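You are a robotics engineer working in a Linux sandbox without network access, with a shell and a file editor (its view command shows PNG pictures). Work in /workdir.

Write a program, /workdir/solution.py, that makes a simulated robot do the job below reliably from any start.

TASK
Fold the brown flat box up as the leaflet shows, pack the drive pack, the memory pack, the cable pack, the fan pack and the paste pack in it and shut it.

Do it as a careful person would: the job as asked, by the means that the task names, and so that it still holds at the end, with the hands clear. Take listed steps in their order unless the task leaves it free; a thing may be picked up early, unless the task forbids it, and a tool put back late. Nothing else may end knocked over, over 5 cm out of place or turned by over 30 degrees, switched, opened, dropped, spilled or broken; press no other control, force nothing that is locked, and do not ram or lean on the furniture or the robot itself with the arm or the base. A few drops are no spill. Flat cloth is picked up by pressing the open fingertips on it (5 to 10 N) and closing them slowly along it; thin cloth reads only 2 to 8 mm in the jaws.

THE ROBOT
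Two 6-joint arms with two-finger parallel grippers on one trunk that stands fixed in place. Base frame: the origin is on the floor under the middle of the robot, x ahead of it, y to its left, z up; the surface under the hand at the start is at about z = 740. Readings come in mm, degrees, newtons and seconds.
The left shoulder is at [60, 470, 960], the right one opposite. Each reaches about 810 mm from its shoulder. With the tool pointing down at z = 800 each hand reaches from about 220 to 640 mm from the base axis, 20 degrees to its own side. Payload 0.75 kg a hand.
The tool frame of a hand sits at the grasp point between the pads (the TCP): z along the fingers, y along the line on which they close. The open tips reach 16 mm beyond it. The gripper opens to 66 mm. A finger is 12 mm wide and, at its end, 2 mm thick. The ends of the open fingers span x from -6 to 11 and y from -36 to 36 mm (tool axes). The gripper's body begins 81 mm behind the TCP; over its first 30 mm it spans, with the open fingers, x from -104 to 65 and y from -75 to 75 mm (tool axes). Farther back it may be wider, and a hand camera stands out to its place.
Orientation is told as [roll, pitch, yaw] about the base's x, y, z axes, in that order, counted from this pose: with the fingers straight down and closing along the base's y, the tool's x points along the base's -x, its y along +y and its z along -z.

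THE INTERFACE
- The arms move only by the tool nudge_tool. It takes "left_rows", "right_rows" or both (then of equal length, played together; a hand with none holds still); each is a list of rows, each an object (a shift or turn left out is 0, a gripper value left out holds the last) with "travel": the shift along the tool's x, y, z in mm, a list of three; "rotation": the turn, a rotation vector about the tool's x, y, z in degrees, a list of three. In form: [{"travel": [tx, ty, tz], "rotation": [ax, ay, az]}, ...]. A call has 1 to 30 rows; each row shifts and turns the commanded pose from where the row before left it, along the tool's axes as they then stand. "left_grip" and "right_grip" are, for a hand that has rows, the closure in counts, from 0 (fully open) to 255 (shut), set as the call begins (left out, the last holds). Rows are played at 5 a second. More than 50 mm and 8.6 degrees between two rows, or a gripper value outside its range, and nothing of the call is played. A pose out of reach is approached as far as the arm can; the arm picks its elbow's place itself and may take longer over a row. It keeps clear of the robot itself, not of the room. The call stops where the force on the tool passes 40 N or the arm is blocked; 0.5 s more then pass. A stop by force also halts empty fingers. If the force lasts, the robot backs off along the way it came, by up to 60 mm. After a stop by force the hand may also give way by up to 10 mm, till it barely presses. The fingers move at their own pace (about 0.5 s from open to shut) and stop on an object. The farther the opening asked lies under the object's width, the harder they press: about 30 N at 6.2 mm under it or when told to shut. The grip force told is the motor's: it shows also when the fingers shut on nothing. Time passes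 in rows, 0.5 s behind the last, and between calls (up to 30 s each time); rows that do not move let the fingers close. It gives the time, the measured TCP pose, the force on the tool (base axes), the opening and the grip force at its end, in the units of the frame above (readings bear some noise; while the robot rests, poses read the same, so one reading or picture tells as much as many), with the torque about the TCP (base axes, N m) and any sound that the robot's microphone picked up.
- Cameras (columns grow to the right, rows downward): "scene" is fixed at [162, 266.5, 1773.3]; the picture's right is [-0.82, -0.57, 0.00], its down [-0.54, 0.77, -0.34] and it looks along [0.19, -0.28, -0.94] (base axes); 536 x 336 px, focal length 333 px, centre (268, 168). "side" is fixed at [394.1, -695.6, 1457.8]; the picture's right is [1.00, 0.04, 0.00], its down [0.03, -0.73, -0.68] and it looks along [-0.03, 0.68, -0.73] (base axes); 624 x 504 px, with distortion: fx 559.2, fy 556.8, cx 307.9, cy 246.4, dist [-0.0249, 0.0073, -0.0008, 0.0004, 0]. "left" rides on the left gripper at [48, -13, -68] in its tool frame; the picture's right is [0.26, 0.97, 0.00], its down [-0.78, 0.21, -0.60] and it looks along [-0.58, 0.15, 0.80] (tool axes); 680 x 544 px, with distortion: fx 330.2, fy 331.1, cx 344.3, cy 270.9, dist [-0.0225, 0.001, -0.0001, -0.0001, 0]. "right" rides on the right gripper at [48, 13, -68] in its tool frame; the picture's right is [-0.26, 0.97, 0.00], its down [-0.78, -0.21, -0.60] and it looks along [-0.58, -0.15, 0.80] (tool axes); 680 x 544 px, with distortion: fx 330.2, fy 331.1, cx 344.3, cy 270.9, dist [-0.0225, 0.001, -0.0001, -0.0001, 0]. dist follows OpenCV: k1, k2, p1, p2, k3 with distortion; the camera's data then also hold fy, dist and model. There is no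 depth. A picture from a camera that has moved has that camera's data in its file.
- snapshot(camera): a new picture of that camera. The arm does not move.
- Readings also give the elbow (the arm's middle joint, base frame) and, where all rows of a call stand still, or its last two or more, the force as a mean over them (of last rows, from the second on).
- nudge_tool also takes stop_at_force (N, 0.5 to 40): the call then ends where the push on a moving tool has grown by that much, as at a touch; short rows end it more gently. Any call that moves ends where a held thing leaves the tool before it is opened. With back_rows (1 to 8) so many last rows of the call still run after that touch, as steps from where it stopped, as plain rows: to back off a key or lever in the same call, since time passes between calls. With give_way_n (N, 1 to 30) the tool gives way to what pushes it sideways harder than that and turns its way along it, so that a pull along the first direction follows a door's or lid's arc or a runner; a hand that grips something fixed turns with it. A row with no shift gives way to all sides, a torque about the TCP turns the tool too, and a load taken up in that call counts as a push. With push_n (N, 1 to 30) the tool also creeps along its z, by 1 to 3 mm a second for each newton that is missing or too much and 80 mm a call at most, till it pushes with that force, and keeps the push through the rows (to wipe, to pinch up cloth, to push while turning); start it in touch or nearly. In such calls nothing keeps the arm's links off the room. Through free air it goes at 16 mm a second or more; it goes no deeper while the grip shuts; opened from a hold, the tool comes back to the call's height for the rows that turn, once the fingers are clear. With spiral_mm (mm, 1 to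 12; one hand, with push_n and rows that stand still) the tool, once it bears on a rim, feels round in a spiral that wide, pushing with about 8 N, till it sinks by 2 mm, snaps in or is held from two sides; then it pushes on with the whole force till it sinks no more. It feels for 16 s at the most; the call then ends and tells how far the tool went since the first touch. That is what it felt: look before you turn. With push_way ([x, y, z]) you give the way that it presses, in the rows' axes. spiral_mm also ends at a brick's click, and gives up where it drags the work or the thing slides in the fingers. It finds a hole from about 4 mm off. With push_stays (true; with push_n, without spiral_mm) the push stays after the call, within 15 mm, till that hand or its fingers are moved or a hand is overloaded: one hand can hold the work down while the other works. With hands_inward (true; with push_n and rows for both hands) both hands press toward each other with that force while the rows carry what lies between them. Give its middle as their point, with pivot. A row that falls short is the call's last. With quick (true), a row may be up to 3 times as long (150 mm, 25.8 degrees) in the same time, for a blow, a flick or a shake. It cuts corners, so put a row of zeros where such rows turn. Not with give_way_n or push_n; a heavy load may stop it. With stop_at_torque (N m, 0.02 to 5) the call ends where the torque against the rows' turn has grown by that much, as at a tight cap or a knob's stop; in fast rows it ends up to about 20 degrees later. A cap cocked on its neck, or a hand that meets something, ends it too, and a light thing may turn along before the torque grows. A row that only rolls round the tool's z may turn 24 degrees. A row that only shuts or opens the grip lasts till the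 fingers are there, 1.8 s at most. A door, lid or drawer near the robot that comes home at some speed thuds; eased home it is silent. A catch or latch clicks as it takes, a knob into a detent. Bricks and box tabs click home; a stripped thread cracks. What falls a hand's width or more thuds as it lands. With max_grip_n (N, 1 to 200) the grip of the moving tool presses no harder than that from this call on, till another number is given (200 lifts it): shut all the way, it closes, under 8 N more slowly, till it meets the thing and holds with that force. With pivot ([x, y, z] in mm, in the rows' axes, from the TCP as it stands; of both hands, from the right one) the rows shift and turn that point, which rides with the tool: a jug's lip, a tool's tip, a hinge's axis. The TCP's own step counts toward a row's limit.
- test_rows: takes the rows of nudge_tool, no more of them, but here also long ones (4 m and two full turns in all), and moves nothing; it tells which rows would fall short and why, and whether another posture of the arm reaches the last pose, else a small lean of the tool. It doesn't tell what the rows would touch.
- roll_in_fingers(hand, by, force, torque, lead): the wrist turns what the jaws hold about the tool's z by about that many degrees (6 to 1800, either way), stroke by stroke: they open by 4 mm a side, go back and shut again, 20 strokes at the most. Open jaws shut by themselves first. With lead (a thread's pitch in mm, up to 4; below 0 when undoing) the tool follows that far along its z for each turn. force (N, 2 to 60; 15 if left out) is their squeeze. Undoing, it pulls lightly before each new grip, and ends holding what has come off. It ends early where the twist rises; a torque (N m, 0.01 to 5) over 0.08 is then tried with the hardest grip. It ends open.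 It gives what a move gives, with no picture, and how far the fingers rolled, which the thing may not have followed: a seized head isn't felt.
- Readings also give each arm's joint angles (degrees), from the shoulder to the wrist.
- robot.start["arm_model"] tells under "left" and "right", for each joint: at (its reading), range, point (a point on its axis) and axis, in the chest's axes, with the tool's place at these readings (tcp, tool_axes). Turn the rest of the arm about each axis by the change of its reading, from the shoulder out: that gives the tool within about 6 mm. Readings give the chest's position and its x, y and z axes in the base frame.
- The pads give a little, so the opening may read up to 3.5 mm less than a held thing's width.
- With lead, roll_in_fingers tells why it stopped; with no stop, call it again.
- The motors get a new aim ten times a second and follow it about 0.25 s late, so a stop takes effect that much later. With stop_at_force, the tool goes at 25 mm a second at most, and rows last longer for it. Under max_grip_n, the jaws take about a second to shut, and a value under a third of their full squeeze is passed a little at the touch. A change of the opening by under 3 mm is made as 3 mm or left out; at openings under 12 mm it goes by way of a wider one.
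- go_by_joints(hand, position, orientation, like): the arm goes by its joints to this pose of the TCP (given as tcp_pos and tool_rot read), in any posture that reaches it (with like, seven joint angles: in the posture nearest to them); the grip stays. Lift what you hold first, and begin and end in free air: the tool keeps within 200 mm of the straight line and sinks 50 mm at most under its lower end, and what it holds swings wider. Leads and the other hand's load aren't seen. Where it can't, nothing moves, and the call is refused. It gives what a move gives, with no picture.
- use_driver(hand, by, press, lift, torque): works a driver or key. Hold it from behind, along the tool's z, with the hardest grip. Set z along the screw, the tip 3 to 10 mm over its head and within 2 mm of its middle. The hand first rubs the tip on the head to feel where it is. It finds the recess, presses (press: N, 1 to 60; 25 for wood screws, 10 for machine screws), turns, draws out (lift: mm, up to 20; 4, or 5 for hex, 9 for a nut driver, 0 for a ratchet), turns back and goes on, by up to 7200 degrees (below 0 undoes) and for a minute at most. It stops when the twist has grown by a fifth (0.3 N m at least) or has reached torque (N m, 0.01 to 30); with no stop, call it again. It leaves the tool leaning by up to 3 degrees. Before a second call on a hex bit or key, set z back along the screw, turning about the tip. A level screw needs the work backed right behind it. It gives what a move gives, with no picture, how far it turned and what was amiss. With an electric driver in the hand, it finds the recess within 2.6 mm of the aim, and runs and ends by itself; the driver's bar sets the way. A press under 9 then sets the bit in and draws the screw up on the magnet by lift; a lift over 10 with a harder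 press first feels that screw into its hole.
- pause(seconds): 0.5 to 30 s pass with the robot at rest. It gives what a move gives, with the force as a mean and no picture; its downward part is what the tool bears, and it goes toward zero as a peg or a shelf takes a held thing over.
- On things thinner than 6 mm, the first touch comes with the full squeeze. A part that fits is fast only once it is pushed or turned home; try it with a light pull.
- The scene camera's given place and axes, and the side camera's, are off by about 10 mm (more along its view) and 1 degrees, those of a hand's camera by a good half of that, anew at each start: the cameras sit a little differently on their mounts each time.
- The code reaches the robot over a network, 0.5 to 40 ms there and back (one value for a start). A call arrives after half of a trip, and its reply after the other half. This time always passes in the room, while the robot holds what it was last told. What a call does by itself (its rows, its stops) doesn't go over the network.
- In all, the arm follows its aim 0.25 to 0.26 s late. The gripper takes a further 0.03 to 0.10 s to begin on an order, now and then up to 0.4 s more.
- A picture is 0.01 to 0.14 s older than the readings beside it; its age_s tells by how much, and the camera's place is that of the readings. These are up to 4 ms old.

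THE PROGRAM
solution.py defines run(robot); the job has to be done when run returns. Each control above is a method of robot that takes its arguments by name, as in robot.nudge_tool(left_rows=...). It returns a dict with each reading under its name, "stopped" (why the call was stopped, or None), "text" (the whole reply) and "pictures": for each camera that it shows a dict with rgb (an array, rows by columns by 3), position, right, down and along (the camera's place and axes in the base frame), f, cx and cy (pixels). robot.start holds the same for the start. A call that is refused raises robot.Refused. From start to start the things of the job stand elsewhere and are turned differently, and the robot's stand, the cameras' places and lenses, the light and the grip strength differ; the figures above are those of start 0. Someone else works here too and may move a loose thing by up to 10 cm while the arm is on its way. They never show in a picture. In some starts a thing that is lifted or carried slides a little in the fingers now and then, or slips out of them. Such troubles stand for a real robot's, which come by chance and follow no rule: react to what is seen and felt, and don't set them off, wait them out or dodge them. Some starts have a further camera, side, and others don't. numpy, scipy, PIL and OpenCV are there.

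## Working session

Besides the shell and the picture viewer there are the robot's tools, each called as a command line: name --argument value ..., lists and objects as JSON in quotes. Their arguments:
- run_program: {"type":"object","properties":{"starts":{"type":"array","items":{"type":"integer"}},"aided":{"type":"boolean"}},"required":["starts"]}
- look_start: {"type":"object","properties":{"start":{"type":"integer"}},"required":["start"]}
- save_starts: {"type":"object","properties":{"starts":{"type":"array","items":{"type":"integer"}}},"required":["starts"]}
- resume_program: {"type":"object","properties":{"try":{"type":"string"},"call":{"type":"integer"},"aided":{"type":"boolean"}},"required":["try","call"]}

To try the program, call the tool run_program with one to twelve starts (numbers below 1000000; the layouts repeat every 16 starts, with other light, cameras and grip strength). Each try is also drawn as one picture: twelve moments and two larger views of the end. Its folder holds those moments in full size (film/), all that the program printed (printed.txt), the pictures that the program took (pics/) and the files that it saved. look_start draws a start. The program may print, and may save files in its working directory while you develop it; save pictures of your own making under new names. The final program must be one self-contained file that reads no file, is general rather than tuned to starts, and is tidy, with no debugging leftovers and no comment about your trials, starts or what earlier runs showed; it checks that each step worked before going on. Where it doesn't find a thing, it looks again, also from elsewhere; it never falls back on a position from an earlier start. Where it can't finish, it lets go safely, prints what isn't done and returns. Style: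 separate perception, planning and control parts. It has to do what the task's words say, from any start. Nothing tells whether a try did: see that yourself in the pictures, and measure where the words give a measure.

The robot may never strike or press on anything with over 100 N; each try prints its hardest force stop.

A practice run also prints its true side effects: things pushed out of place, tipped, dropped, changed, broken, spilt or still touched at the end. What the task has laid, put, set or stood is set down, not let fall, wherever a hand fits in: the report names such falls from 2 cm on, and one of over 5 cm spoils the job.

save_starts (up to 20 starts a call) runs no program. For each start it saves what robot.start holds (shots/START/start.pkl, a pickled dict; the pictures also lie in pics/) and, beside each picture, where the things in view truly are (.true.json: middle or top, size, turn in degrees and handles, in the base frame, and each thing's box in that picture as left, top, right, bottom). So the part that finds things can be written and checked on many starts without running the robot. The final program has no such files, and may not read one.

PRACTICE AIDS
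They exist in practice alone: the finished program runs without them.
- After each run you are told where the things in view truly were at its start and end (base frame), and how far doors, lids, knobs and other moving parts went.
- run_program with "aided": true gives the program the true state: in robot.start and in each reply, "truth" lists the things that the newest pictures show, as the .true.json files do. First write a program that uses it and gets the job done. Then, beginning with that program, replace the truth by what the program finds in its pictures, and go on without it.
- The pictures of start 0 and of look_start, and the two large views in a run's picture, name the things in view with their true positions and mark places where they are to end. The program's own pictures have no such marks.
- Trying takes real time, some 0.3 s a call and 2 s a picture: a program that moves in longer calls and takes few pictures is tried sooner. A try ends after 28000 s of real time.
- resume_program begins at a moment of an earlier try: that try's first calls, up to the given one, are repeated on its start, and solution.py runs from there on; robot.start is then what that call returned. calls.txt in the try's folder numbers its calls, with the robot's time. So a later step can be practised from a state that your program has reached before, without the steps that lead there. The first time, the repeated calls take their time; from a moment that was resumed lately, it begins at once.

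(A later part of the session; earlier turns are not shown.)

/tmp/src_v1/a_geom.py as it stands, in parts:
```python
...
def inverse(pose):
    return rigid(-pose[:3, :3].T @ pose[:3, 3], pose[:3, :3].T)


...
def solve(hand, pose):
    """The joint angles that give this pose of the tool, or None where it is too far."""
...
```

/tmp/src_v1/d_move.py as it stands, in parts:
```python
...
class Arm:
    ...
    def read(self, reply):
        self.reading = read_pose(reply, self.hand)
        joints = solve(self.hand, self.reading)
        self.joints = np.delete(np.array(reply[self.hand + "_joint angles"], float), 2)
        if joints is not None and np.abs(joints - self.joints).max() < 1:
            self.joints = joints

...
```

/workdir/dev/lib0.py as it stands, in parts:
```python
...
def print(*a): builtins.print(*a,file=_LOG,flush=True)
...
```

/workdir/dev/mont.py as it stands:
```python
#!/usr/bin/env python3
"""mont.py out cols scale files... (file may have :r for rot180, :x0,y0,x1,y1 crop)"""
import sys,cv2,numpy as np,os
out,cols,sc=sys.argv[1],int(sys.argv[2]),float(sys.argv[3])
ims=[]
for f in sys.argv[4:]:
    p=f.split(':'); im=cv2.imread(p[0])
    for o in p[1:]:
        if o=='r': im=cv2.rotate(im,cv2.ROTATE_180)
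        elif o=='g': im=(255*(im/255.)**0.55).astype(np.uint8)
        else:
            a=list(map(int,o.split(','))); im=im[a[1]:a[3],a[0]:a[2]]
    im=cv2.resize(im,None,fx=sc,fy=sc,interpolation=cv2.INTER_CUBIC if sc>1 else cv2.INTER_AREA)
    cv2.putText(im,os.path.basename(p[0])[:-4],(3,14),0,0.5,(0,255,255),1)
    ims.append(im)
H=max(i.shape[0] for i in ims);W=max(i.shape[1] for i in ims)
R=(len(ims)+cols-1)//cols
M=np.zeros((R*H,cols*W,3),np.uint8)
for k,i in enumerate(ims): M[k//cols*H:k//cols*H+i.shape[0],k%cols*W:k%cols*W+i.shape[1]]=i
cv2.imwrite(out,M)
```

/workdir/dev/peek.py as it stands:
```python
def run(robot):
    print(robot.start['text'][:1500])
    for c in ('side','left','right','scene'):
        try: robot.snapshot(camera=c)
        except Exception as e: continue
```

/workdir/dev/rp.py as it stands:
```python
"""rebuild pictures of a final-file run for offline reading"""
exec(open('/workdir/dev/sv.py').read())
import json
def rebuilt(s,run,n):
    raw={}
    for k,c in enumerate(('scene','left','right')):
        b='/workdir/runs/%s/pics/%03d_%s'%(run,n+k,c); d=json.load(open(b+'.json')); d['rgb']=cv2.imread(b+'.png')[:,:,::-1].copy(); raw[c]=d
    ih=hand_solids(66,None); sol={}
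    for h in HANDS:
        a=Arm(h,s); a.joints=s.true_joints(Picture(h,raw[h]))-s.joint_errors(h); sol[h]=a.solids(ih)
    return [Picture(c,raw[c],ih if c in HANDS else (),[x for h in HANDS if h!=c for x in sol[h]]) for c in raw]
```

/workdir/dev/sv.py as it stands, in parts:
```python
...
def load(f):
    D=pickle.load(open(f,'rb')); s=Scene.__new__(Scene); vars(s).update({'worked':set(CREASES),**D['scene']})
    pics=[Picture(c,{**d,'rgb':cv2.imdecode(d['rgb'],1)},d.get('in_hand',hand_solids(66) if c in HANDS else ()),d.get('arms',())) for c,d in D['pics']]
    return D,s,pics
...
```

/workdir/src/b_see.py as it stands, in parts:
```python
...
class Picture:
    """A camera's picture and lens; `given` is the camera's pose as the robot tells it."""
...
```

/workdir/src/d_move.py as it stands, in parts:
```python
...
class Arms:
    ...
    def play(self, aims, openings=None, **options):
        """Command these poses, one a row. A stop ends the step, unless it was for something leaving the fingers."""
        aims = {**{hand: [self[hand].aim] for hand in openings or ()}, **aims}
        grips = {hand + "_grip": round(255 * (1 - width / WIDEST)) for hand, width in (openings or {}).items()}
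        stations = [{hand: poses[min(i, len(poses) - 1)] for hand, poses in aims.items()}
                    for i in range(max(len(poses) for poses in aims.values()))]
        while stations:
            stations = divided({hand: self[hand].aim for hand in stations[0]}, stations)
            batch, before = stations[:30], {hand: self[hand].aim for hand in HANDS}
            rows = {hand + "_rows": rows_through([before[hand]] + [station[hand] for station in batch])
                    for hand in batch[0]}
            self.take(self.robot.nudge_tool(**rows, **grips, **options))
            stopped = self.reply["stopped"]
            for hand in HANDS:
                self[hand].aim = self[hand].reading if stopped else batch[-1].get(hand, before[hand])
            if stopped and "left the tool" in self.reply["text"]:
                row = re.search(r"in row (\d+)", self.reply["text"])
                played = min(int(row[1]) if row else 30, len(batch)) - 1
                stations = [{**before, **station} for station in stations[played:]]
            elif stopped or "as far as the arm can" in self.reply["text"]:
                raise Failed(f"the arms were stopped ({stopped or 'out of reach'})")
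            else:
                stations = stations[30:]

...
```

resume_program --try "071_start206" --call 553

```text
start 206: the program ran to its end; ended at 852 s after 4 calls; force stops 0; side effects: order memory is still touched; picture: runs/075_start206/film.png
truly, at the start (base frame, mm): brown flat box middle [424.0, -179.0, 741.0], turned 7.0 degrees; drive pack middle [555.0, 237.0, 748.0], turned 166.0 degrees; brown flat box inside top [424.0, -178.0, 743.0], turned 7.0 degrees; memory pack middle [425.0, 242.0, 748.0], turned -132.0 degrees; cable pack middle [678.0, -376.0, 749.0], turned -105.0 degrees; fan pack middle [430.0, -530.0, 749.0], turned 98.0 degrees; paste pack middle [465.0, 352.0, 749.0], turned -80.0 degrees; brown flat box front wall middle [437.0, -292.0, 741.0], turned to -0.0 degrees (shut 90.0, open 0.0); brown flat box left front ear middle [310.0, -306.0, 741.0], turned to -0.0 degrees (shut 90.0, open 0.0); brown flat box wall top middle [441.0, -321.0, 741.0], turned to -0.0 degrees (shut 90.0, open 0.0); brown flat box inner wall middle [444.0, -351.0, 741.0], turned to -0.0 degrees (shut 90.0, open 0.0); brown flat box left side middle [297.0, -194.0, 741.0], turned to 0.0 degrees (shut 90.0, open 0.0); brown flat box lid middle [399.0, 41.0, 741.0], turned to 0.0 degrees (shut 90.0, open 0.0); brown flat box left lid wing middle [281.0, 30.0, 741.0], turned to 0.0 degrees (shut 90.0, open 0.0); brown flat box lid flap middle [387.0, 143.0, 741.0], turned to 0.0 degrees (shut 90.0, open 0.0); brown flat box back wall middle [411.0, -67.0, 741.0], turned to -0.0 degrees (shut 90.0, open 0.0)
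truly, at the end (base frame, mm): brown flat box middle [400.0, 4.0, 741.0], turned 7.0 degrees; drive pack middle [401.0, 4.0, 751.0], turned 8.0 degrees; brown flat box inside top [399.0, 6.0, 743.0], turned 7.0 degrees; memory pack middle [469.0, 382.0, 793.0], turned -105.0 degrees; cable pack middle [678.0, -376.0, 749.0], turned -105.0 degrees; fan pack middle [430.0, -530.0, 749.0], turned 98.0 degrees; paste pack middle [551.0, 425.0, 749.0], turned -96.0 degrees; brown flat box left front ear middle [338.0, -88.0, 768.0], turned to 89.6 degrees (shut 90.0, open 0.0); brown flat box lid flap middle [367.0, 263.0, 889.0], turned to 58.1 degrees (shut 90.0, open 0.0); brown flat box right lid wing middle [471.0, 201.0, 839.0], turned to 94.5 degrees (shut 90.0, open 0.0); brown flat box wall top middle [410.0, -79.0, 795.0], turned to 87.8 degrees (shut 90.0, open 0.0); yellow plug middle [544.0, 559.0, 746.0], turned -90.0 degrees; brown flat box lid middle [375.0, 198.0, 820.0], turned to -0.4 degrees (shut 90.0, open 0.0); brown flat box front wall middle [410.0, -82.0, 768.0], turned to 89.5 degrees (shut 90.0, open 0.0); brown flat box inner wall middle [410.0, -75.0, 769.0], turned to 91.4 degrees (shut 90.0, open 0.0); brown flat box left side middle [299.0, -9.0, 768.0], turned to 89.2 degrees (shut 90.0, open 0.0)
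truly, parts that move: brown flat box front wall turns from 90 (shut) to 0 (open) degrees: -0 at the start, -0.1 to 90.6 on the way, 89.5 at the end; brown flat box left front ear turns from 90 (shut) to 0 (open) degrees: -0 at the start, -42.3 to 155.1 on the way, 89.6 at the end; brown flat box wall top turns from 90 (shut) to 0 (open) degrees: -0 at the start, -0 to 97.3 on the way, 87.8 at the end; brown flat box inner wall turns from 90 (shut) to 0 (open) degrees: -0 at the start, -0 to 110.6 on the way, 91.4 at the end; brown flat box left side turns from 90 (shut) to 0 (open) degrees: 0 at the start, 0 to 150.4 on the way, 89.2 at the end; brown flat box lid turns from 90 (shut) to 0 (open) degrees: 0 at the start, -4.1 to 10.3 on the way, -0.4 at the end; brown flat box left lid wing turns from 90 (shut) to 0 (open) degrees: 0 at the start, 0 to 162.6 on the way, 95.3 at the end; brown flat box lid flap turns from 90 (shut) to 0 (open) degrees: 0 at the start, 0 to 106.1 on the way, 58.1 at the end
clock: 851.9
left_tcp_pos: [469.8, 381.9, 802.6]
left_tool_rot: [-0.3, 0.7, -13.3]
left_force: [0.3, 0.7, 3.6]
left_wrist_torque: [0.09, 0.15, -0.05]
left_grip_width: 38.6
left_gripper_force: 12.8
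left_joint angles: [12.0, 28.0, 0.0, 102.4, 0.4, 50.2, -1.6]
left_elbow: [249.0, 430.0, 1196.8]
right_tcp_pos: [285.5, -151.0, 918.4]
right_tool_rot: [-1.6, -23.4, 56.4]
right_force: [-3.6, -5.7, 0.0]
right_wrist_torque: [-0.13, 0.16, -0.04]
right_grip_width: 65.7
right_gripper_force: 0.1
right_joint angles: [55.3, -0.5, 0.0, 122.5, -2.1, 34.6, 0.7]
right_elbow: [92.0, -423.0, 1261.0]
left joints allow a turn about the tool's z of: [170.0, -170.0]
chest position: [-0.0, 0.1, 960.1]
chest axes: [[1.0, 0.0, 0.0], [0.0, 1.0, 0.0], [0.0, 0.0, 1.0]]
```

```bash
cd /workdir/runs/071_start206/pics && python3 /workdir/dev/mont.py /tmp/m1.png 3 0.75 548_scene.png 569_scene.png 570_left.png 579_scene.png 580_left.png 581_right.png 590_scene.png 591_left.png $(ls ../../075_start206/pics/*scene.png); sed -n '495,532p' ../calls.txt | tr '\n' ';' | sed 's/nudge_tool/n/g;s/snapshot/S/g'; ls ../../075_start206/pics/*png; ls *.png | grep -v '^000' | wc -l; grep -c snapshot ../calls.txt
```

```text
495 769.1 s n;496 769.2 s S;497 769.2 s S;498 771.2 s n;499 772.0 s n;500 773.1 s n;501 775.6 s n;502 776.3 s n;503 777.8 s n;504 778.9 s n;505 785.2 s n;506 785.3 s S;507 785.3 s S;508 785.4 s S;509 790.4 s n;510 790.5 s S;511 792.5 s n;512 793.2 s n;513 794.0 s n;514 794.7 s n;515 795.8 s n;516 798.4 s n;517 799.7 s n;518 804.0 s n;519 804.0 s S;520 804.0 s S;521 805.6 s n;522 806.3 s n;523 807.0 s n;524 807.8 s n;525 809.1 s n;526 810.2 s n;527 812.2 s n;528 813.5 s n;529 813.5 s S;530 818.1 s n;531 818.1 s S;532 820.0 s n;../../075_start206/pics/602_side.png
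../../075_start206/pics/603_left.png
../../075_start206/pics/604_right.png
../../075_start206/pics/605_scene.png
201
201
```

View /tmp/m1.png

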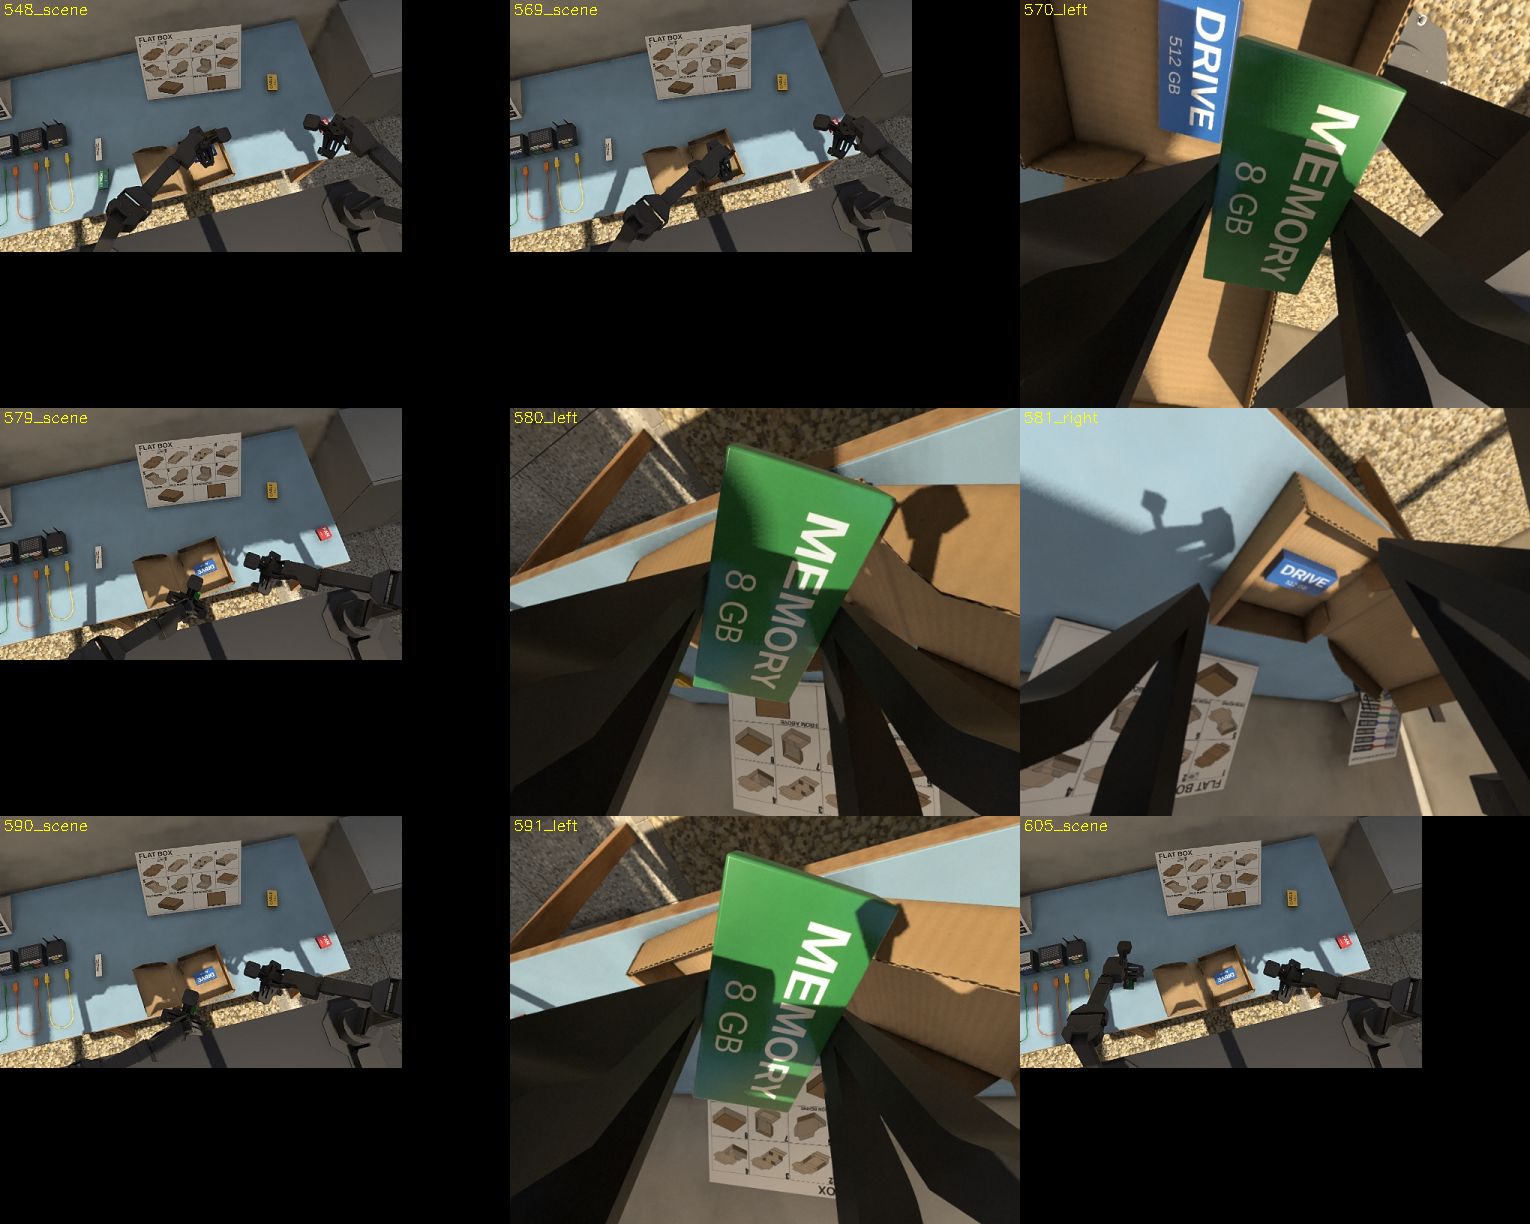

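```bash
cd /workdir && cat > solution.py <<'E'
def run(robot):
    print(robot.start['text'][:1500], robot.start.get('stopped'))
E
grep -h '!!' runs/0[3-7]*/log.txt | sed -E 's/^ *!! [0-9]+ //; s/[0-9.]+/N/g' | cut -c1-260 | sort | uniq -c | sort -rn | head -30
```

```text
     65 ['stopped in row N (right hand): the held thing left the tool; the commanded pose is now the measured one']
     42 ['heard: click, click']
     16 ['stopped in row N (right hand): the force on the tool passed its limit at N N (the readings are from after the stop); the commanded pose is now the measured one']
     11 ["left hand out of reach, approached as far as the arm can: row N (row N: the arm would meet the robot's body; short by N mm and N degrees)"]
      6 ['stopped in row N (left hand): the force on the tool passed its limit at N N (the readings are from after the stop); the commanded pose is now the measured one']
      4 ['stopped in row N (left hand): the held thing left the tool; the commanded pose is now the measured one']
      1 ['right hand out of reach, approached as far as the arm can: row N (row N: joint N at its end (N is at the shoulder); short by N mm and N degrees)']
      1 ['heard: thud']
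      1 ["left hand out of reach, approached as far as the arm can: row N (row N: the arm would meet the robot's body; short by N mm and N degrees)", "stopped in row N (left hand): the arm was blocked (arm near the robot's body); the commanded pose is now the measured
```

resume_program --try "071_start206" --call 544

```text
start 206: the program ran to its end; ended at 841 s after 0 calls; force stops 0; side effects: order memory is still touched; picture: runs/076_start206/film.png
truly, at the start (base frame, mm): brown flat box middle [424.0, -179.0, 741.0], turned 7.0 degrees; drive pack middle [555.0, 237.0, 748.0], turned 166.0 degrees; brown flat box inside top [424.0, -178.0, 743.0], turned 7.0 degrees; memory pack middle [425.0, 242.0, 748.0], turned -132.0 degrees; cable pack middle [678.0, -376.0, 749.0], turned -105.0 degrees; fan pack middle [430.0, -530.0, 749.0], turned 98.0 degrees; paste pack middle [465.0, 352.0, 749.0], turned -80.0 degrees; brown flat box front wall middle [437.0, -292.0, 741.0], turned to -0.0 degrees (shut 90.0, open 0.0); brown flat box left front ear middle [310.0, -306.0, 741.0], turned to -0.0 degrees (shut 90.0, open 0.0); brown flat box wall top middle [441.0, -321.0, 741.0], turned to -0.0 degrees (shut 90.0, open 0.0); brown flat box inner wall middle [444.0, -351.0, 741.0], turned to -0.0 degrees (shut 90.0, open 0.0); brown flat box left side middle [297.0, -194.0, 741.0], turned to 0.0 degrees (shut 90.0, open 0.0); brown flat box lid middle [399.0, 41.0, 741.0], turned to 0.0 degrees (shut 90.0, open 0.0); brown flat box left lid wing middle [281.0, 30.0, 741.0], turned to 0.0 degrees (shut 90.0, open 0.0); brown flat box lid flap middle [387.0, 143.0, 741.0], turned to 0.0 degrees (shut 90.0, open 0.0); brown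 flat box back wall middle [411.0, -67.0, 741.0], turned to -0.0 degrees (shut 90.0, open 0.0)
truly, at the end (base frame, mm): brown flat box middle [400.0, 4.0, 741.0], turned 7.0 degrees; drive pack middle [401.0, 4.0, 751.0], turned 8.0 degrees; brown flat box inside top [399.0, 6.0, 743.0], turned 7.0 degrees; memory pack middle [344.0, -3.0, 985.0], turned -142.0 degrees; cable pack middle [678.0, -376.0, 749.0], turned -105.0 degrees; fan pack middle [430.0, -530.0, 749.0], turned 98.0 degrees; paste pack middle [551.0, 425.0, 749.0], turned -96.0 degrees; brown flat box wall top middle [410.0, -79.0, 795.0], turned to 87.8 degrees (shut 90.0, open 0.0); brown flat box left side middle [299.0, -9.0, 768.0], turned to 89.2 degrees (shut 90.0, open 0.0); brown flat box left back ear middle [318.0, 73.0, 768.0], turned to 98.6 degrees (shut 90.0, open 0.0); brown flat box left front ear middle [338.0, -88.0, 768.0], turned to 89.6 degrees (shut 90.0, open 0.0); brown flat box inner wall middle [410.0, -75.0, 769.0], turned to 91.4 degrees (shut 90.0, open 0.0); brown flat box left lid wing middle [282.0, 177.0, 839.0], turned to 95.3 degrees (shut 90.0, open 0.0); brown flat box front wall middle [410.0, -82.0, 768.0], turned to 89.5 degrees (shut 90.0, open 0.0); brown flat box back wall middle [386.0, 111.0, 757.0], turned to 35.9 degrees (shut 90.0, open 0.0); brown flat box lid middle [375.0, 198.0, 820.0], turned to -0.4 degrees (shut 90.0, open 0.0)
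truly, parts that move: brown flat box front wall turns from 90 (shut) to 0 (open) degrees: -0 at the start, -0.1 to 90.6 on the way, 89.5 at the end; brown flat box left front ear turns from 90 (shut) to 0 (open) degrees: -0 at the start, -42.3 to 155.1 on the way, 89.6 at the end; brown flat box wall top turns from 90 (shut) to 0 (open) degrees: -0 at the start, -0 to 97.3 on the way, 87.8 at the end; brown flat box inner wall turns from 90 (shut) to 0 (open) degrees: -0 at the start, -0 to 110.6 on the way, 91.4 at the end; brown flat box left side turns from 90 (shut) to 0 (open) degrees: 0 at the start, 0 to 150.4 on the way, 89.2 at the end; brown flat box lid turns from 90 (shut) to 0 (open) degrees: 0 at the start, -4.1 to 10.3 on the way, -0.4 at the end; brown flat box left lid wing turns from 90 (shut) to 0 (open) degrees: 0 at the start, 0 to 162.6 on the way, 95.3 at the end; brown flat box lid flap turns from 90 (shut) to 0 (open) degrees: 0 at the start, 0 to 106.1 on the way, 58.1 at the end
clock: 840.7
left_tcp_pos: [345.1, -4.4, 992.4]
left_tool_rot: [-0.8, 1.8, -50.4]
left_force: [-4.1, 6.3, 0.2]
left_wrist_torque: [-0.2, -0.07, -0.01]
left_grip_width: 38.6
left_gripper_force: 12.8
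left_joint angles: [58.6, 54.2, 0.0, 15.3, 1.1, 112.1, 8.5]
left_elbow: [205.0, 232.0, 1086.8]
left hand out of reach, approached as far as the arm can: row 23 (row 23: the arm is stretched; short by 5.0 mm and 0.0 degrees)
right_tcp_pos: [295.1, -400.5, 988.1]
right_tool_rot: [-1.9, -1.5, 50.9]
right_force: [4.9, 1.9, -0.5]
right_wrist_torque: [-0.02, -0.19, 0.01]
right_grip_width: 65.7
right_gripper_force: 0.1
right_joint angles: [17.1, -21.3, 0.0, 125.5, -0.9, 73.5, -33.6]
right_elbow: [9.0, -486.0, 1261.0]
left joints allow a turn about the tool's z of: [180.0, -160.0]
chest position: [-0.0, 0.1, 960.1]
chest axes: [[1.0, 0.0, 0.0], [0.0, 1.0, 0.0], [0.0, 0.0, 1.0]] None
```

resume_program --try "071_start206" --call 542

```text
start 206: the program ran to its end; ended at 835 s after 0 calls; force stops 0; side effects: order memory is still touched; picture: runs/077_start206/film.png
truly, at the start (base frame, mm): brown flat box middle [424.0, -179.0, 741.0], turned 7.0 degrees; drive pack middle [555.0, 237.0, 748.0], turned 166.0 degrees; brown flat box inside top [424.0, -178.0, 743.0], turned 7.0 degrees; memory pack middle [425.0, 242.0, 748.0], turned -132.0 degrees; cable pack middle [678.0, -376.0, 749.0], turned -105.0 degrees; fan pack middle [430.0, -530.0, 749.0], turned 98.0 degrees; paste pack middle [465.0, 352.0, 749.0], turned -80.0 degrees; brown flat box front wall middle [437.0, -292.0, 741.0], turned to -0.0 degrees (shut 90.0, open 0.0); brown flat box left front ear middle [310.0, -306.0, 741.0], turned to -0.0 degrees (shut 90.0, open 0.0); brown flat box wall top middle [441.0, -321.0, 741.0], turned to -0.0 degrees (shut 90.0, open 0.0); brown flat box inner wall middle [444.0, -351.0, 741.0], turned to -0.0 degrees (shut 90.0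, open 0.0); brown flat box left side middle [297.0, -194.0, 741.0], turned to 0.0 degrees (shut 90.0, open 0.0); brown flat box lid middle [399.0, 41.0, 741.0], turned to 0.0 degrees (shut 90.0, open 0.0); brown flat box left lid wing middle [281.0, 30.0, 741.0], turned to 0.0 degrees (shut 90.0, open 0.0); brown flat box lid flap middle [387.0, 143.0, 741.0], turned to 0.0 degrees (shut 90.0, open 0.0); brown flat box back wall middle [411.0, -67.0, 741.0], turned to -0.0 degrees (shut 90.0, open 0.0)
truly, at the end (base frame, mm): brown flat box middle [400.0, 4.0, 741.0], turned 7.0 degrees; drive pack middle [401.0, 4.0, 751.0], turned 8.0 degrees; brown flat box inside top [399.0, 6.0, 743.0], turned 7.0 degrees; memory pack middle [341.0, -3.0, 856.0], turned 24.0 degrees; cable pack middle [678.0, -376.0, 749.0], turned -105.0 degrees; fan pack middle [430.0, -530.0, 749.0], turned 98.0 degrees; paste pack middle [551.0, 425.0, 749.0], turned -96.0 degrees; brown flat box left side middle [299.0, -9.0, 768.0], turned to 89.2 degrees (shut 90.0, open 0.0); brown flat box left back ear middle [318.0, 73.0, 768.0], turned to 98.6 degrees (shut 90.0, open 0.0); brown flat box wall top middle [410.0, -79.0, 795.0], turned to 87.8 degrees (shut 90.0, open 0.0); brown flat box left front ear middle [338.0, -88.0, 768.0], turned to 89.6 degrees (shut 90.0, open 0.0); brown flat box inner wall middle [410.0, -75.0, 769.0], turned to 91.4 degrees (shut 90.0, open 0.0); brown flat box front wall middle [410.0, -82.0, 768.0], turned to 89.5 degrees (shut 90.0, open 0.0); brown flat box back wall middle [386.0, 111.0, 757.0], turned to 35.9 degrees (shut 90.0, open 0.0); brown flat box right back ear middle [461.0, 95.0, 768.0], turned to 91.0 degrees (shut 90.0, open 0.0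); brown flat box right front ear middle [482.0, -70.0, 768.0], turned to 89.6 degrees (shut 90.0, open 0.0)
truly, parts that move: brown flat box front wall turns from 90 (shut) to 0 (open) degrees: -0 at the start, -0.1 to 90.6 on the way, 89.5 at the end; brown flat box left front ear turns from 90 (shut) to 0 (open) degrees: -0 at the start, -42.3 to 155.1 on the way, 89.6 at the end; brown flat box wall top turns from 90 (shut) to 0 (open) degrees: -0 at the start, -0 to 97.3 on the way, 87.8 at the end; brown flat box inner wall turns from 90 (shut) to 0 (open) degrees: -0 at the start, -0 to 110.6 on the way, 91.4 at the end; brown flat box left side turns from 90 (shut) to 0 (open) degrees: 0 at the start, 0 to 150.4 on the way, 89.2 at the end; brown flat box lid turns from 90 (shut) to 0 (open) degrees: 0 at the start, -4.1 to 10.3 on the way, -0.4 at the end; brown flat box left lid wing turns from 90 (shut) to 0 (open) degrees: 0 at the start, 0 to 162.6 on the way, 95.3 at the end; brown flat box lid flap turns from 90 (shut) to 0 (open) degrees: 0 at the start, 0 to 106.1 on the way, 58.1 at the end
clock: 834.7
left_tcp_pos: [341.0, 0.0, 863.2]
left_tool_rot: [0.2, 0.5, 116.2]
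left_force: [-2.9, 3.9, 2.8]
left_wrist_torque: [0.25, 0.03, -0.03]
left_grip_width: 38.6
left_gripper_force: 12.8
left_joint angles: [59.0, 44.8, 0.0, 58.2, 0.3, 76.4, 175.1]
left_elbow: [191.0, 252.0, 1130.8]
left hand out of reach, approached as far as the arm can: row 4 (row 4: joint 6 at its end (1 is at the shoulder); short by 2.0 mm and 4.0 degrees)
right_tcp_pos: [295.6, -400.3, 985.8]
right_tool_rot: [-1.9, -0.9, 50.9]
right_force: [6.1, 2.4, 0.8]
right_wrist_torque: [0.12, -0.15, -0.04]
right_grip_width: 65.7
right_gripper_force: 0.1
right_joint angles: [17.3, -20.7, 0.0, 125.5, -1.1, 73.5, -33.3]
right_elbow: [12.0, -485.0, 1262.0]
left joints allow a turn about the tool's z of: [350.0, 0.0]
chest position: [-0.0, 0.1, 960.1]
chest axes: [[1.0, 0.0, 0.0], [0.0, 1.0, 0.0], [0.0, 0.0, 1.0]] None
```

```bash
cd /workdir && grep -c 'out of reach' runs/0[3-7]*/log.txt | grep -v ':0'; python3 - <<'E'
exec(open('/workdir/dev/rp.py').read())
for n in (570,):
    d=json.load(open('/workdir/runs/071_start206/pics/%d_left.json'%n)); d['rgb']=np.zeros((10,10,3))
    D,s,p=load('/workdir/runs/074_start208/d_0088_survey.pkl')
    P=Picture('left',d).given@inverse(s.mount['left']); print(P.round(2),solve('left',P))
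E
```

```text
runs/037_start1/log.txt:1
runs/044_start1/log.txt:3
runs/045_start1/log.txt:1
runs/049_start1/log.txt:1
runs/051_start1/log.txt:1
runs/054_start1/log.txt:1
runs/055_start4/log.txt:1
runs/068_start55/log.txt:24
[[  0.  -1.   0. 340.]
 [ -1.  -0.  -0.   4.]
 [  0.  -0.  -1. 878.]
 [  0.   0.   0.   1.]] [ 59.  43.  59.  -0.  78. 159.]
```

```bash
cd /workdir && cat src/d_move.py
```

```text
# ============================================================ control

SAG = np.array([0.0, 0.95, 0.45, 0.0, 0.0, 0.0])
STICTION = np.array([0.12, 0.68, 0.38, 0.15, 0.2, 0.2])
NO_FORCE = np.zeros(3)


def divided(start, stations):
    """These stations {hand: pose}, with more between those that are too far apart for one row."""
    result = []
    for end in stations:
        gaps = [apart(start[hand], end[hand]) for hand in end]
        parts = max(1, *(math.ceil(max(distance / 49, angle / 8.5)) for distance, angle in gaps))
        result += [{hand: between(start[hand], end[hand], (i + 1) / parts) for hand in end} for i in range(parts)]
        start = end
    return result


def rows_through(poses):
    """The rows that lead from the first of these poses through the others."""
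    changes = [inverse(before) @ after for before, after in zip(poses, poses[1:])]
    return [{"travel": change[:3, 3].tolist(), "rotation": rotation_vector(change[:3, :3]).tolist()}
            for change in changes]


class Arm:
    """One arm's command: where it should truly be, and what it is told so as to get there."""

    def __init__(self, hand, scene):
        self.hand, self.scene = hand, scene
        self.aim = None                   # the pose that the robot was last told
        self.goal = None                  # where the tool is meant to be
        self.force = NO_FORCE             # what it is meant to exert there
        self.contact = TIP
        self.way = np.zeros(6)            # which way each joint last turned, -1 to 1
        self.lag = np.array([SAG + STICTION, SAG - STICTION])
        self.reading = self.joints = None

    def read(self, reply):
        self.reading = read_pose(reply, self.hand)
        joints = solve(self.hand, self.reading)
        self.joints = np.delete(np.array(reply[self.hand + "_joint angles"], float), 2)
        if joints is not None and np.abs(joints - self.joints).max() < 1:
            self.joints = joints

    @property
    def true_joints(self):
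        return self.joints + self.scene.joint_errors(self.hand)

    @property
    def pose(self):
        return forward(self.hand, self.true_joints)[0]

    def solids(self, in_hand):
        """Rough solids round the whole arm, with these that are given in the tool's frame."""
        pose, _, (shoulder, _, elbow, wrist, *_) = forward(self.hand, self.true_joints)
        star = np.vstack([np.eye(3), -np.eye(3)])
        body = np.vstack([ball[:3] + ball[3] * star for ball in BODY_BALLS])
        links = [np.vstack([end + 45 * star for end in ends]) for ends in ((shoulder, elbow), (elbow, wrist))]
        return links + [apply(pose, solid) for solid in (body, *in_hand)]

    def rest_here(self):
        self.goal, self.force = self.pose, NO_FORCE

    def joints_for(self, pose):
        joints = solve(self.hand, pose)
        if joints is None:
            raise Failed(f"the {self.hand} hand can't reach far enough")
        return joints

    def aim_for(self, joints, change, force):
        """The pose to command so that the joints, turning by `change`, get here and exert this force."""
        self.way = np.clip(self.way + change / 0.12, -1, 1)
        lag = self.lag[0] + (self.lag[1] - self.lag[0]) * (self.way + 1) / 2
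        give = joint_load(self.hand, joints, force, self.contact) / JOINT_STIFFNESS
        told = joints - self.scene.joint_errors(self.hand) - lag + give
        return forward(self.hand, np.clip(told, JOINT_RANGE[0] - 2, JOINT_RANGE[1] + 2))[0]

    def learn_lag(self):
        """After a move through free air, note how far each joint stayed behind its command."""
        told = solve(self.hand, self.aim)
        for side, chosen in enumerate((self.way < -0.99, self.way > 0.99)):
            if told is not None:
                usual = SAG + (1 - 2 * side) * STICTION
                learnt = np.clip(self.lag[side] + 0.7 * (self.joints - told - self.lag[side]), usual - 0.7, usual + 0.7)
                self.lag[side, chosen] = learnt[chosen]


class Arms:
    """Moves the two arms in true coordinates, and takes pictures."""

    def __init__(self, robot, scene):
        self.robot, self.scene = robot, scene
        self.arm = {hand: Arm(hand, scene) for hand in HANDS}
        self.reply = None
        self.clicked = False                          # whether a click has been heard
        self.take(robot.start)

    def __getitem__(self, hand):
        return self.arm[hand]

    def take(self, reply):
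        self.reply = {key: value for key, value in reply.items() if key != "pictures"}
        self.clicked |= bool(re.search(r"heard:.*click", reply.get("text", "")))
        for arm in self.arm.values():
            arm.read(reply)

    def wait(self, seconds):
        self.take(self.robot.pause(seconds=seconds))

    def opening(self, hand):
        return self.reply[hand + "_grip_width"]

    def load(self, hand):
        return np.linalg.norm(self.reply[hand + "_force"])

    def picture(self, camera):
        in_hand = {hand: hand_solids(self.opening(hand), self.scene.carried.get(hand)) for hand in HANDS}
        others = [solid for hand in HANDS if hand != camera for solid in self[hand].solids(in_hand[hand])]
        return Picture(camera, self.robot.snapshot(camera=camera)["pictures"][camera], in_hand.get(camera, ()), others)

    def swing(self, hand, pose):
        """Go there by the joints; this also makes the robot's command known exactly."""
        arm = self[hand]
        joints = arm.joints_for(pose)
        aim = arm.aim_for(joints, joints - arm.true_joints, NO_FORCE)
        angles = Rotation.from_matrix(aim[:3, :3] @ TOOL_AT_ZERO).as_euler("xyz", degrees=True)
        self.take(self.robot.go_by_joints(hand=hand, position=aim[:3, 3].tolist(), orientation=angles.tolist(),
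                                          like=np.insert(joints, 2, 0.0).tolist()))
        arm.aim, arm.goal, arm.force = aim, pose, NO_FORCE

    def play(self, aims, openings=None, **options):
        """Command these poses, one a row. A stop ends the step, unless it was for something leaving the fingers."""
        aims = {**{hand: [self[hand].aim] for hand in openings or ()}, **aims}
        grips = {hand + "_grip": round(255 * (1 - width / WIDEST)) for hand, width in (openings or {}).items()}
        stations = [{hand: poses[min(i, len(poses) - 1)] for hand, poses in aims.items()}
                    for i in range(max(len(poses) for poses in aims.values()))]
        while stations:
            stations = divided({hand: self[hand].aim for hand in stations[0]}, stations)
            batch, before = stations[:30], {hand: self[hand].aim for hand in HANDS}
            rows = {hand + "_rows": rows_through([before[hand]] + [station[hand] for station in batch])
                    for hand in batch[0]}
            self.take(self.robot.nudge_tool(**rows, **grips, **options))
            stopped = self.reply["stopped"]
            for hand in HANDS:
                self[hand].aim = self[hand].reading if stopped else batch[-1].get(hand, before[hand])
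            if stopped and "left the tool" in self.reply["text"]:
                row = re.search(r"in row (\d+)", self.reply["text"])
                played = min(int(row[1]) if row else 30, len(batch)) - 1
                stations = [{**before, **station} for station in stations[played:]]
            elif stopped or "as far as the arm can" in self.reply["text"]:
                raise Failed(f"the arms were stopped ({stopped or 'out of reach'})")
            else:
                stations = stations[30:]

    def move(self, paths, step=25.0, forces=None, free=False, **options):
        """Lead the tools along straight lines through these poses, while their forces go over to `forces`."""
        paths = {hand: [self[hand].goal, *(within_reach(hand, pose) for pose in np.reshape(path, (-1, 4, 4)))]
                 for hand, path in paths.items()}
        legs = max(len(path) for path in paths.values()) - 1
        paths = {hand: path + path[-1:] * (legs + 1 - len(path)) for hand, path in paths.items()}
        counts = [max(1, *(math.ceil(max(distance / step, angle / min(7.5, 0.6 * step)))
                           for distance, angle in (apart(*path[leg:leg + 2]) for path in paths.values())))
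                  for leg in range(legs)]
        aims = {}
        for hand, path in paths.items():
            arm = self[hand]
            poses = [between(*path[leg:leg + 2], (i + 1) / count) for leg, count in enumerate(counts)
                     for i in range(count)]
            wanted = np.asarray((forces or {}).get(hand, arm.force), float)
            if wanted.ndim == 1:
                poses += poses[-1:] * (len(poses) == 1 and not np.array_equal(wanted, arm.force))
                pushes = [(arm.force + wanted) / 2] + [wanted] * (len(poses) - 1)
            else:
                wanted = np.vstack([arm.force, wanted])
                pushes = [wanted[leg] + (wanted[leg + 1] - wanted[leg]) * (i + 1) / count
                          for leg, count in enumerate(counts) for i in range(count)]
            joints = [arm.true_joints if free else arm.joints_for(arm.goal)] + [arm.joints_for(pose) for pose in poses]
            aims[hand] = [arm.aim_for(after, after - before, push)
                          for before, after, push in zip(joints, joints[1:], pushes)]
            arm.goal, arm.force = path[-1], pushes[-1]
        self.play(aims, **options)
        for hand in paths if free else ():
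            self[hand].learn_lag()

    def press(self, hand, pose, newtons):
        """Set the tool down on something at about this pose, and press from the height at which it comes to rest."""
        arm = self[hand]
        self.move({hand: pose}, 3.0, {hand: -Z * 6})
        arm.goal = moved(pose, Z * np.clip(apply(arm.pose, TIP)[2] - apply(pose, TIP)[2], -4, 8))
        self.move({hand: arm.goal}, forces={hand: -Z * newtons})

    def bear_down(self, hand, newtons):
        """Lean on what the tool holds or meets, and follow it down until it gives way no more."""
        arm = self[hand]
        for _ in range(4):
            height = arm.pose[2, 3]
            arm.goal = moved(arm.goal, Z * (height + 2.5 - arm.goal[2, 3]))
            self.move({hand: [moved(arm.goal, Z * -2.5)] * 3}, forces={hand: -Z * newtons})
            if height - arm.pose[2, 3] < 2:
                return

    def settle(self, *hands, within=0.8):
        """Trim the commands until these free hands stand at their goals."""
        for _ in range(3):
            misses = {hand: apart(self[hand].pose @ rigid(TIP), self[hand].goal @ rigid(TIP)) for hand in hands}
            off = [hand for hand, (distance, angle) in misses.items() if distance > within or angle > 0.6 * within]
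            if not off:
                return
            self.move({hand: self[hand].goal for hand in off}, free=True)

    def travel(self, targets, openings=None):
        """Go through free air to these poses, by a way that is clear."""
        starts, openings = {hand: self[hand].goal for hand in HANDS}, openings or {}
        targets = {hand: pose for hand, pose in targets.items() if max(apart(starts[hand], pose)) > 1}
        if targets:
            paths = Space(self.scene).route(starts, targets,
                                            {hand: openings.get(hand, self.opening(hand)) for hand in HANDS})
            self.move({hand: path[1:] for hand, path in paths.items()}, 42.0, dict.fromkeys(paths, NO_FORCE), free=True,
                      openings=openings)
        elif any(abs(self.opening(hand) - width) > 3 for hand, width in openings.items()):
            self.play({}, openings)

    def grip(self, hand, opening, squeeze=200, rows=1):
        """Open or shut one hand where it stands."""
        self.play({hand: [self[hand].aim] * rows}, {hand: opening}, max_grip_n=squeeze)
        return self.opening(hand)
```

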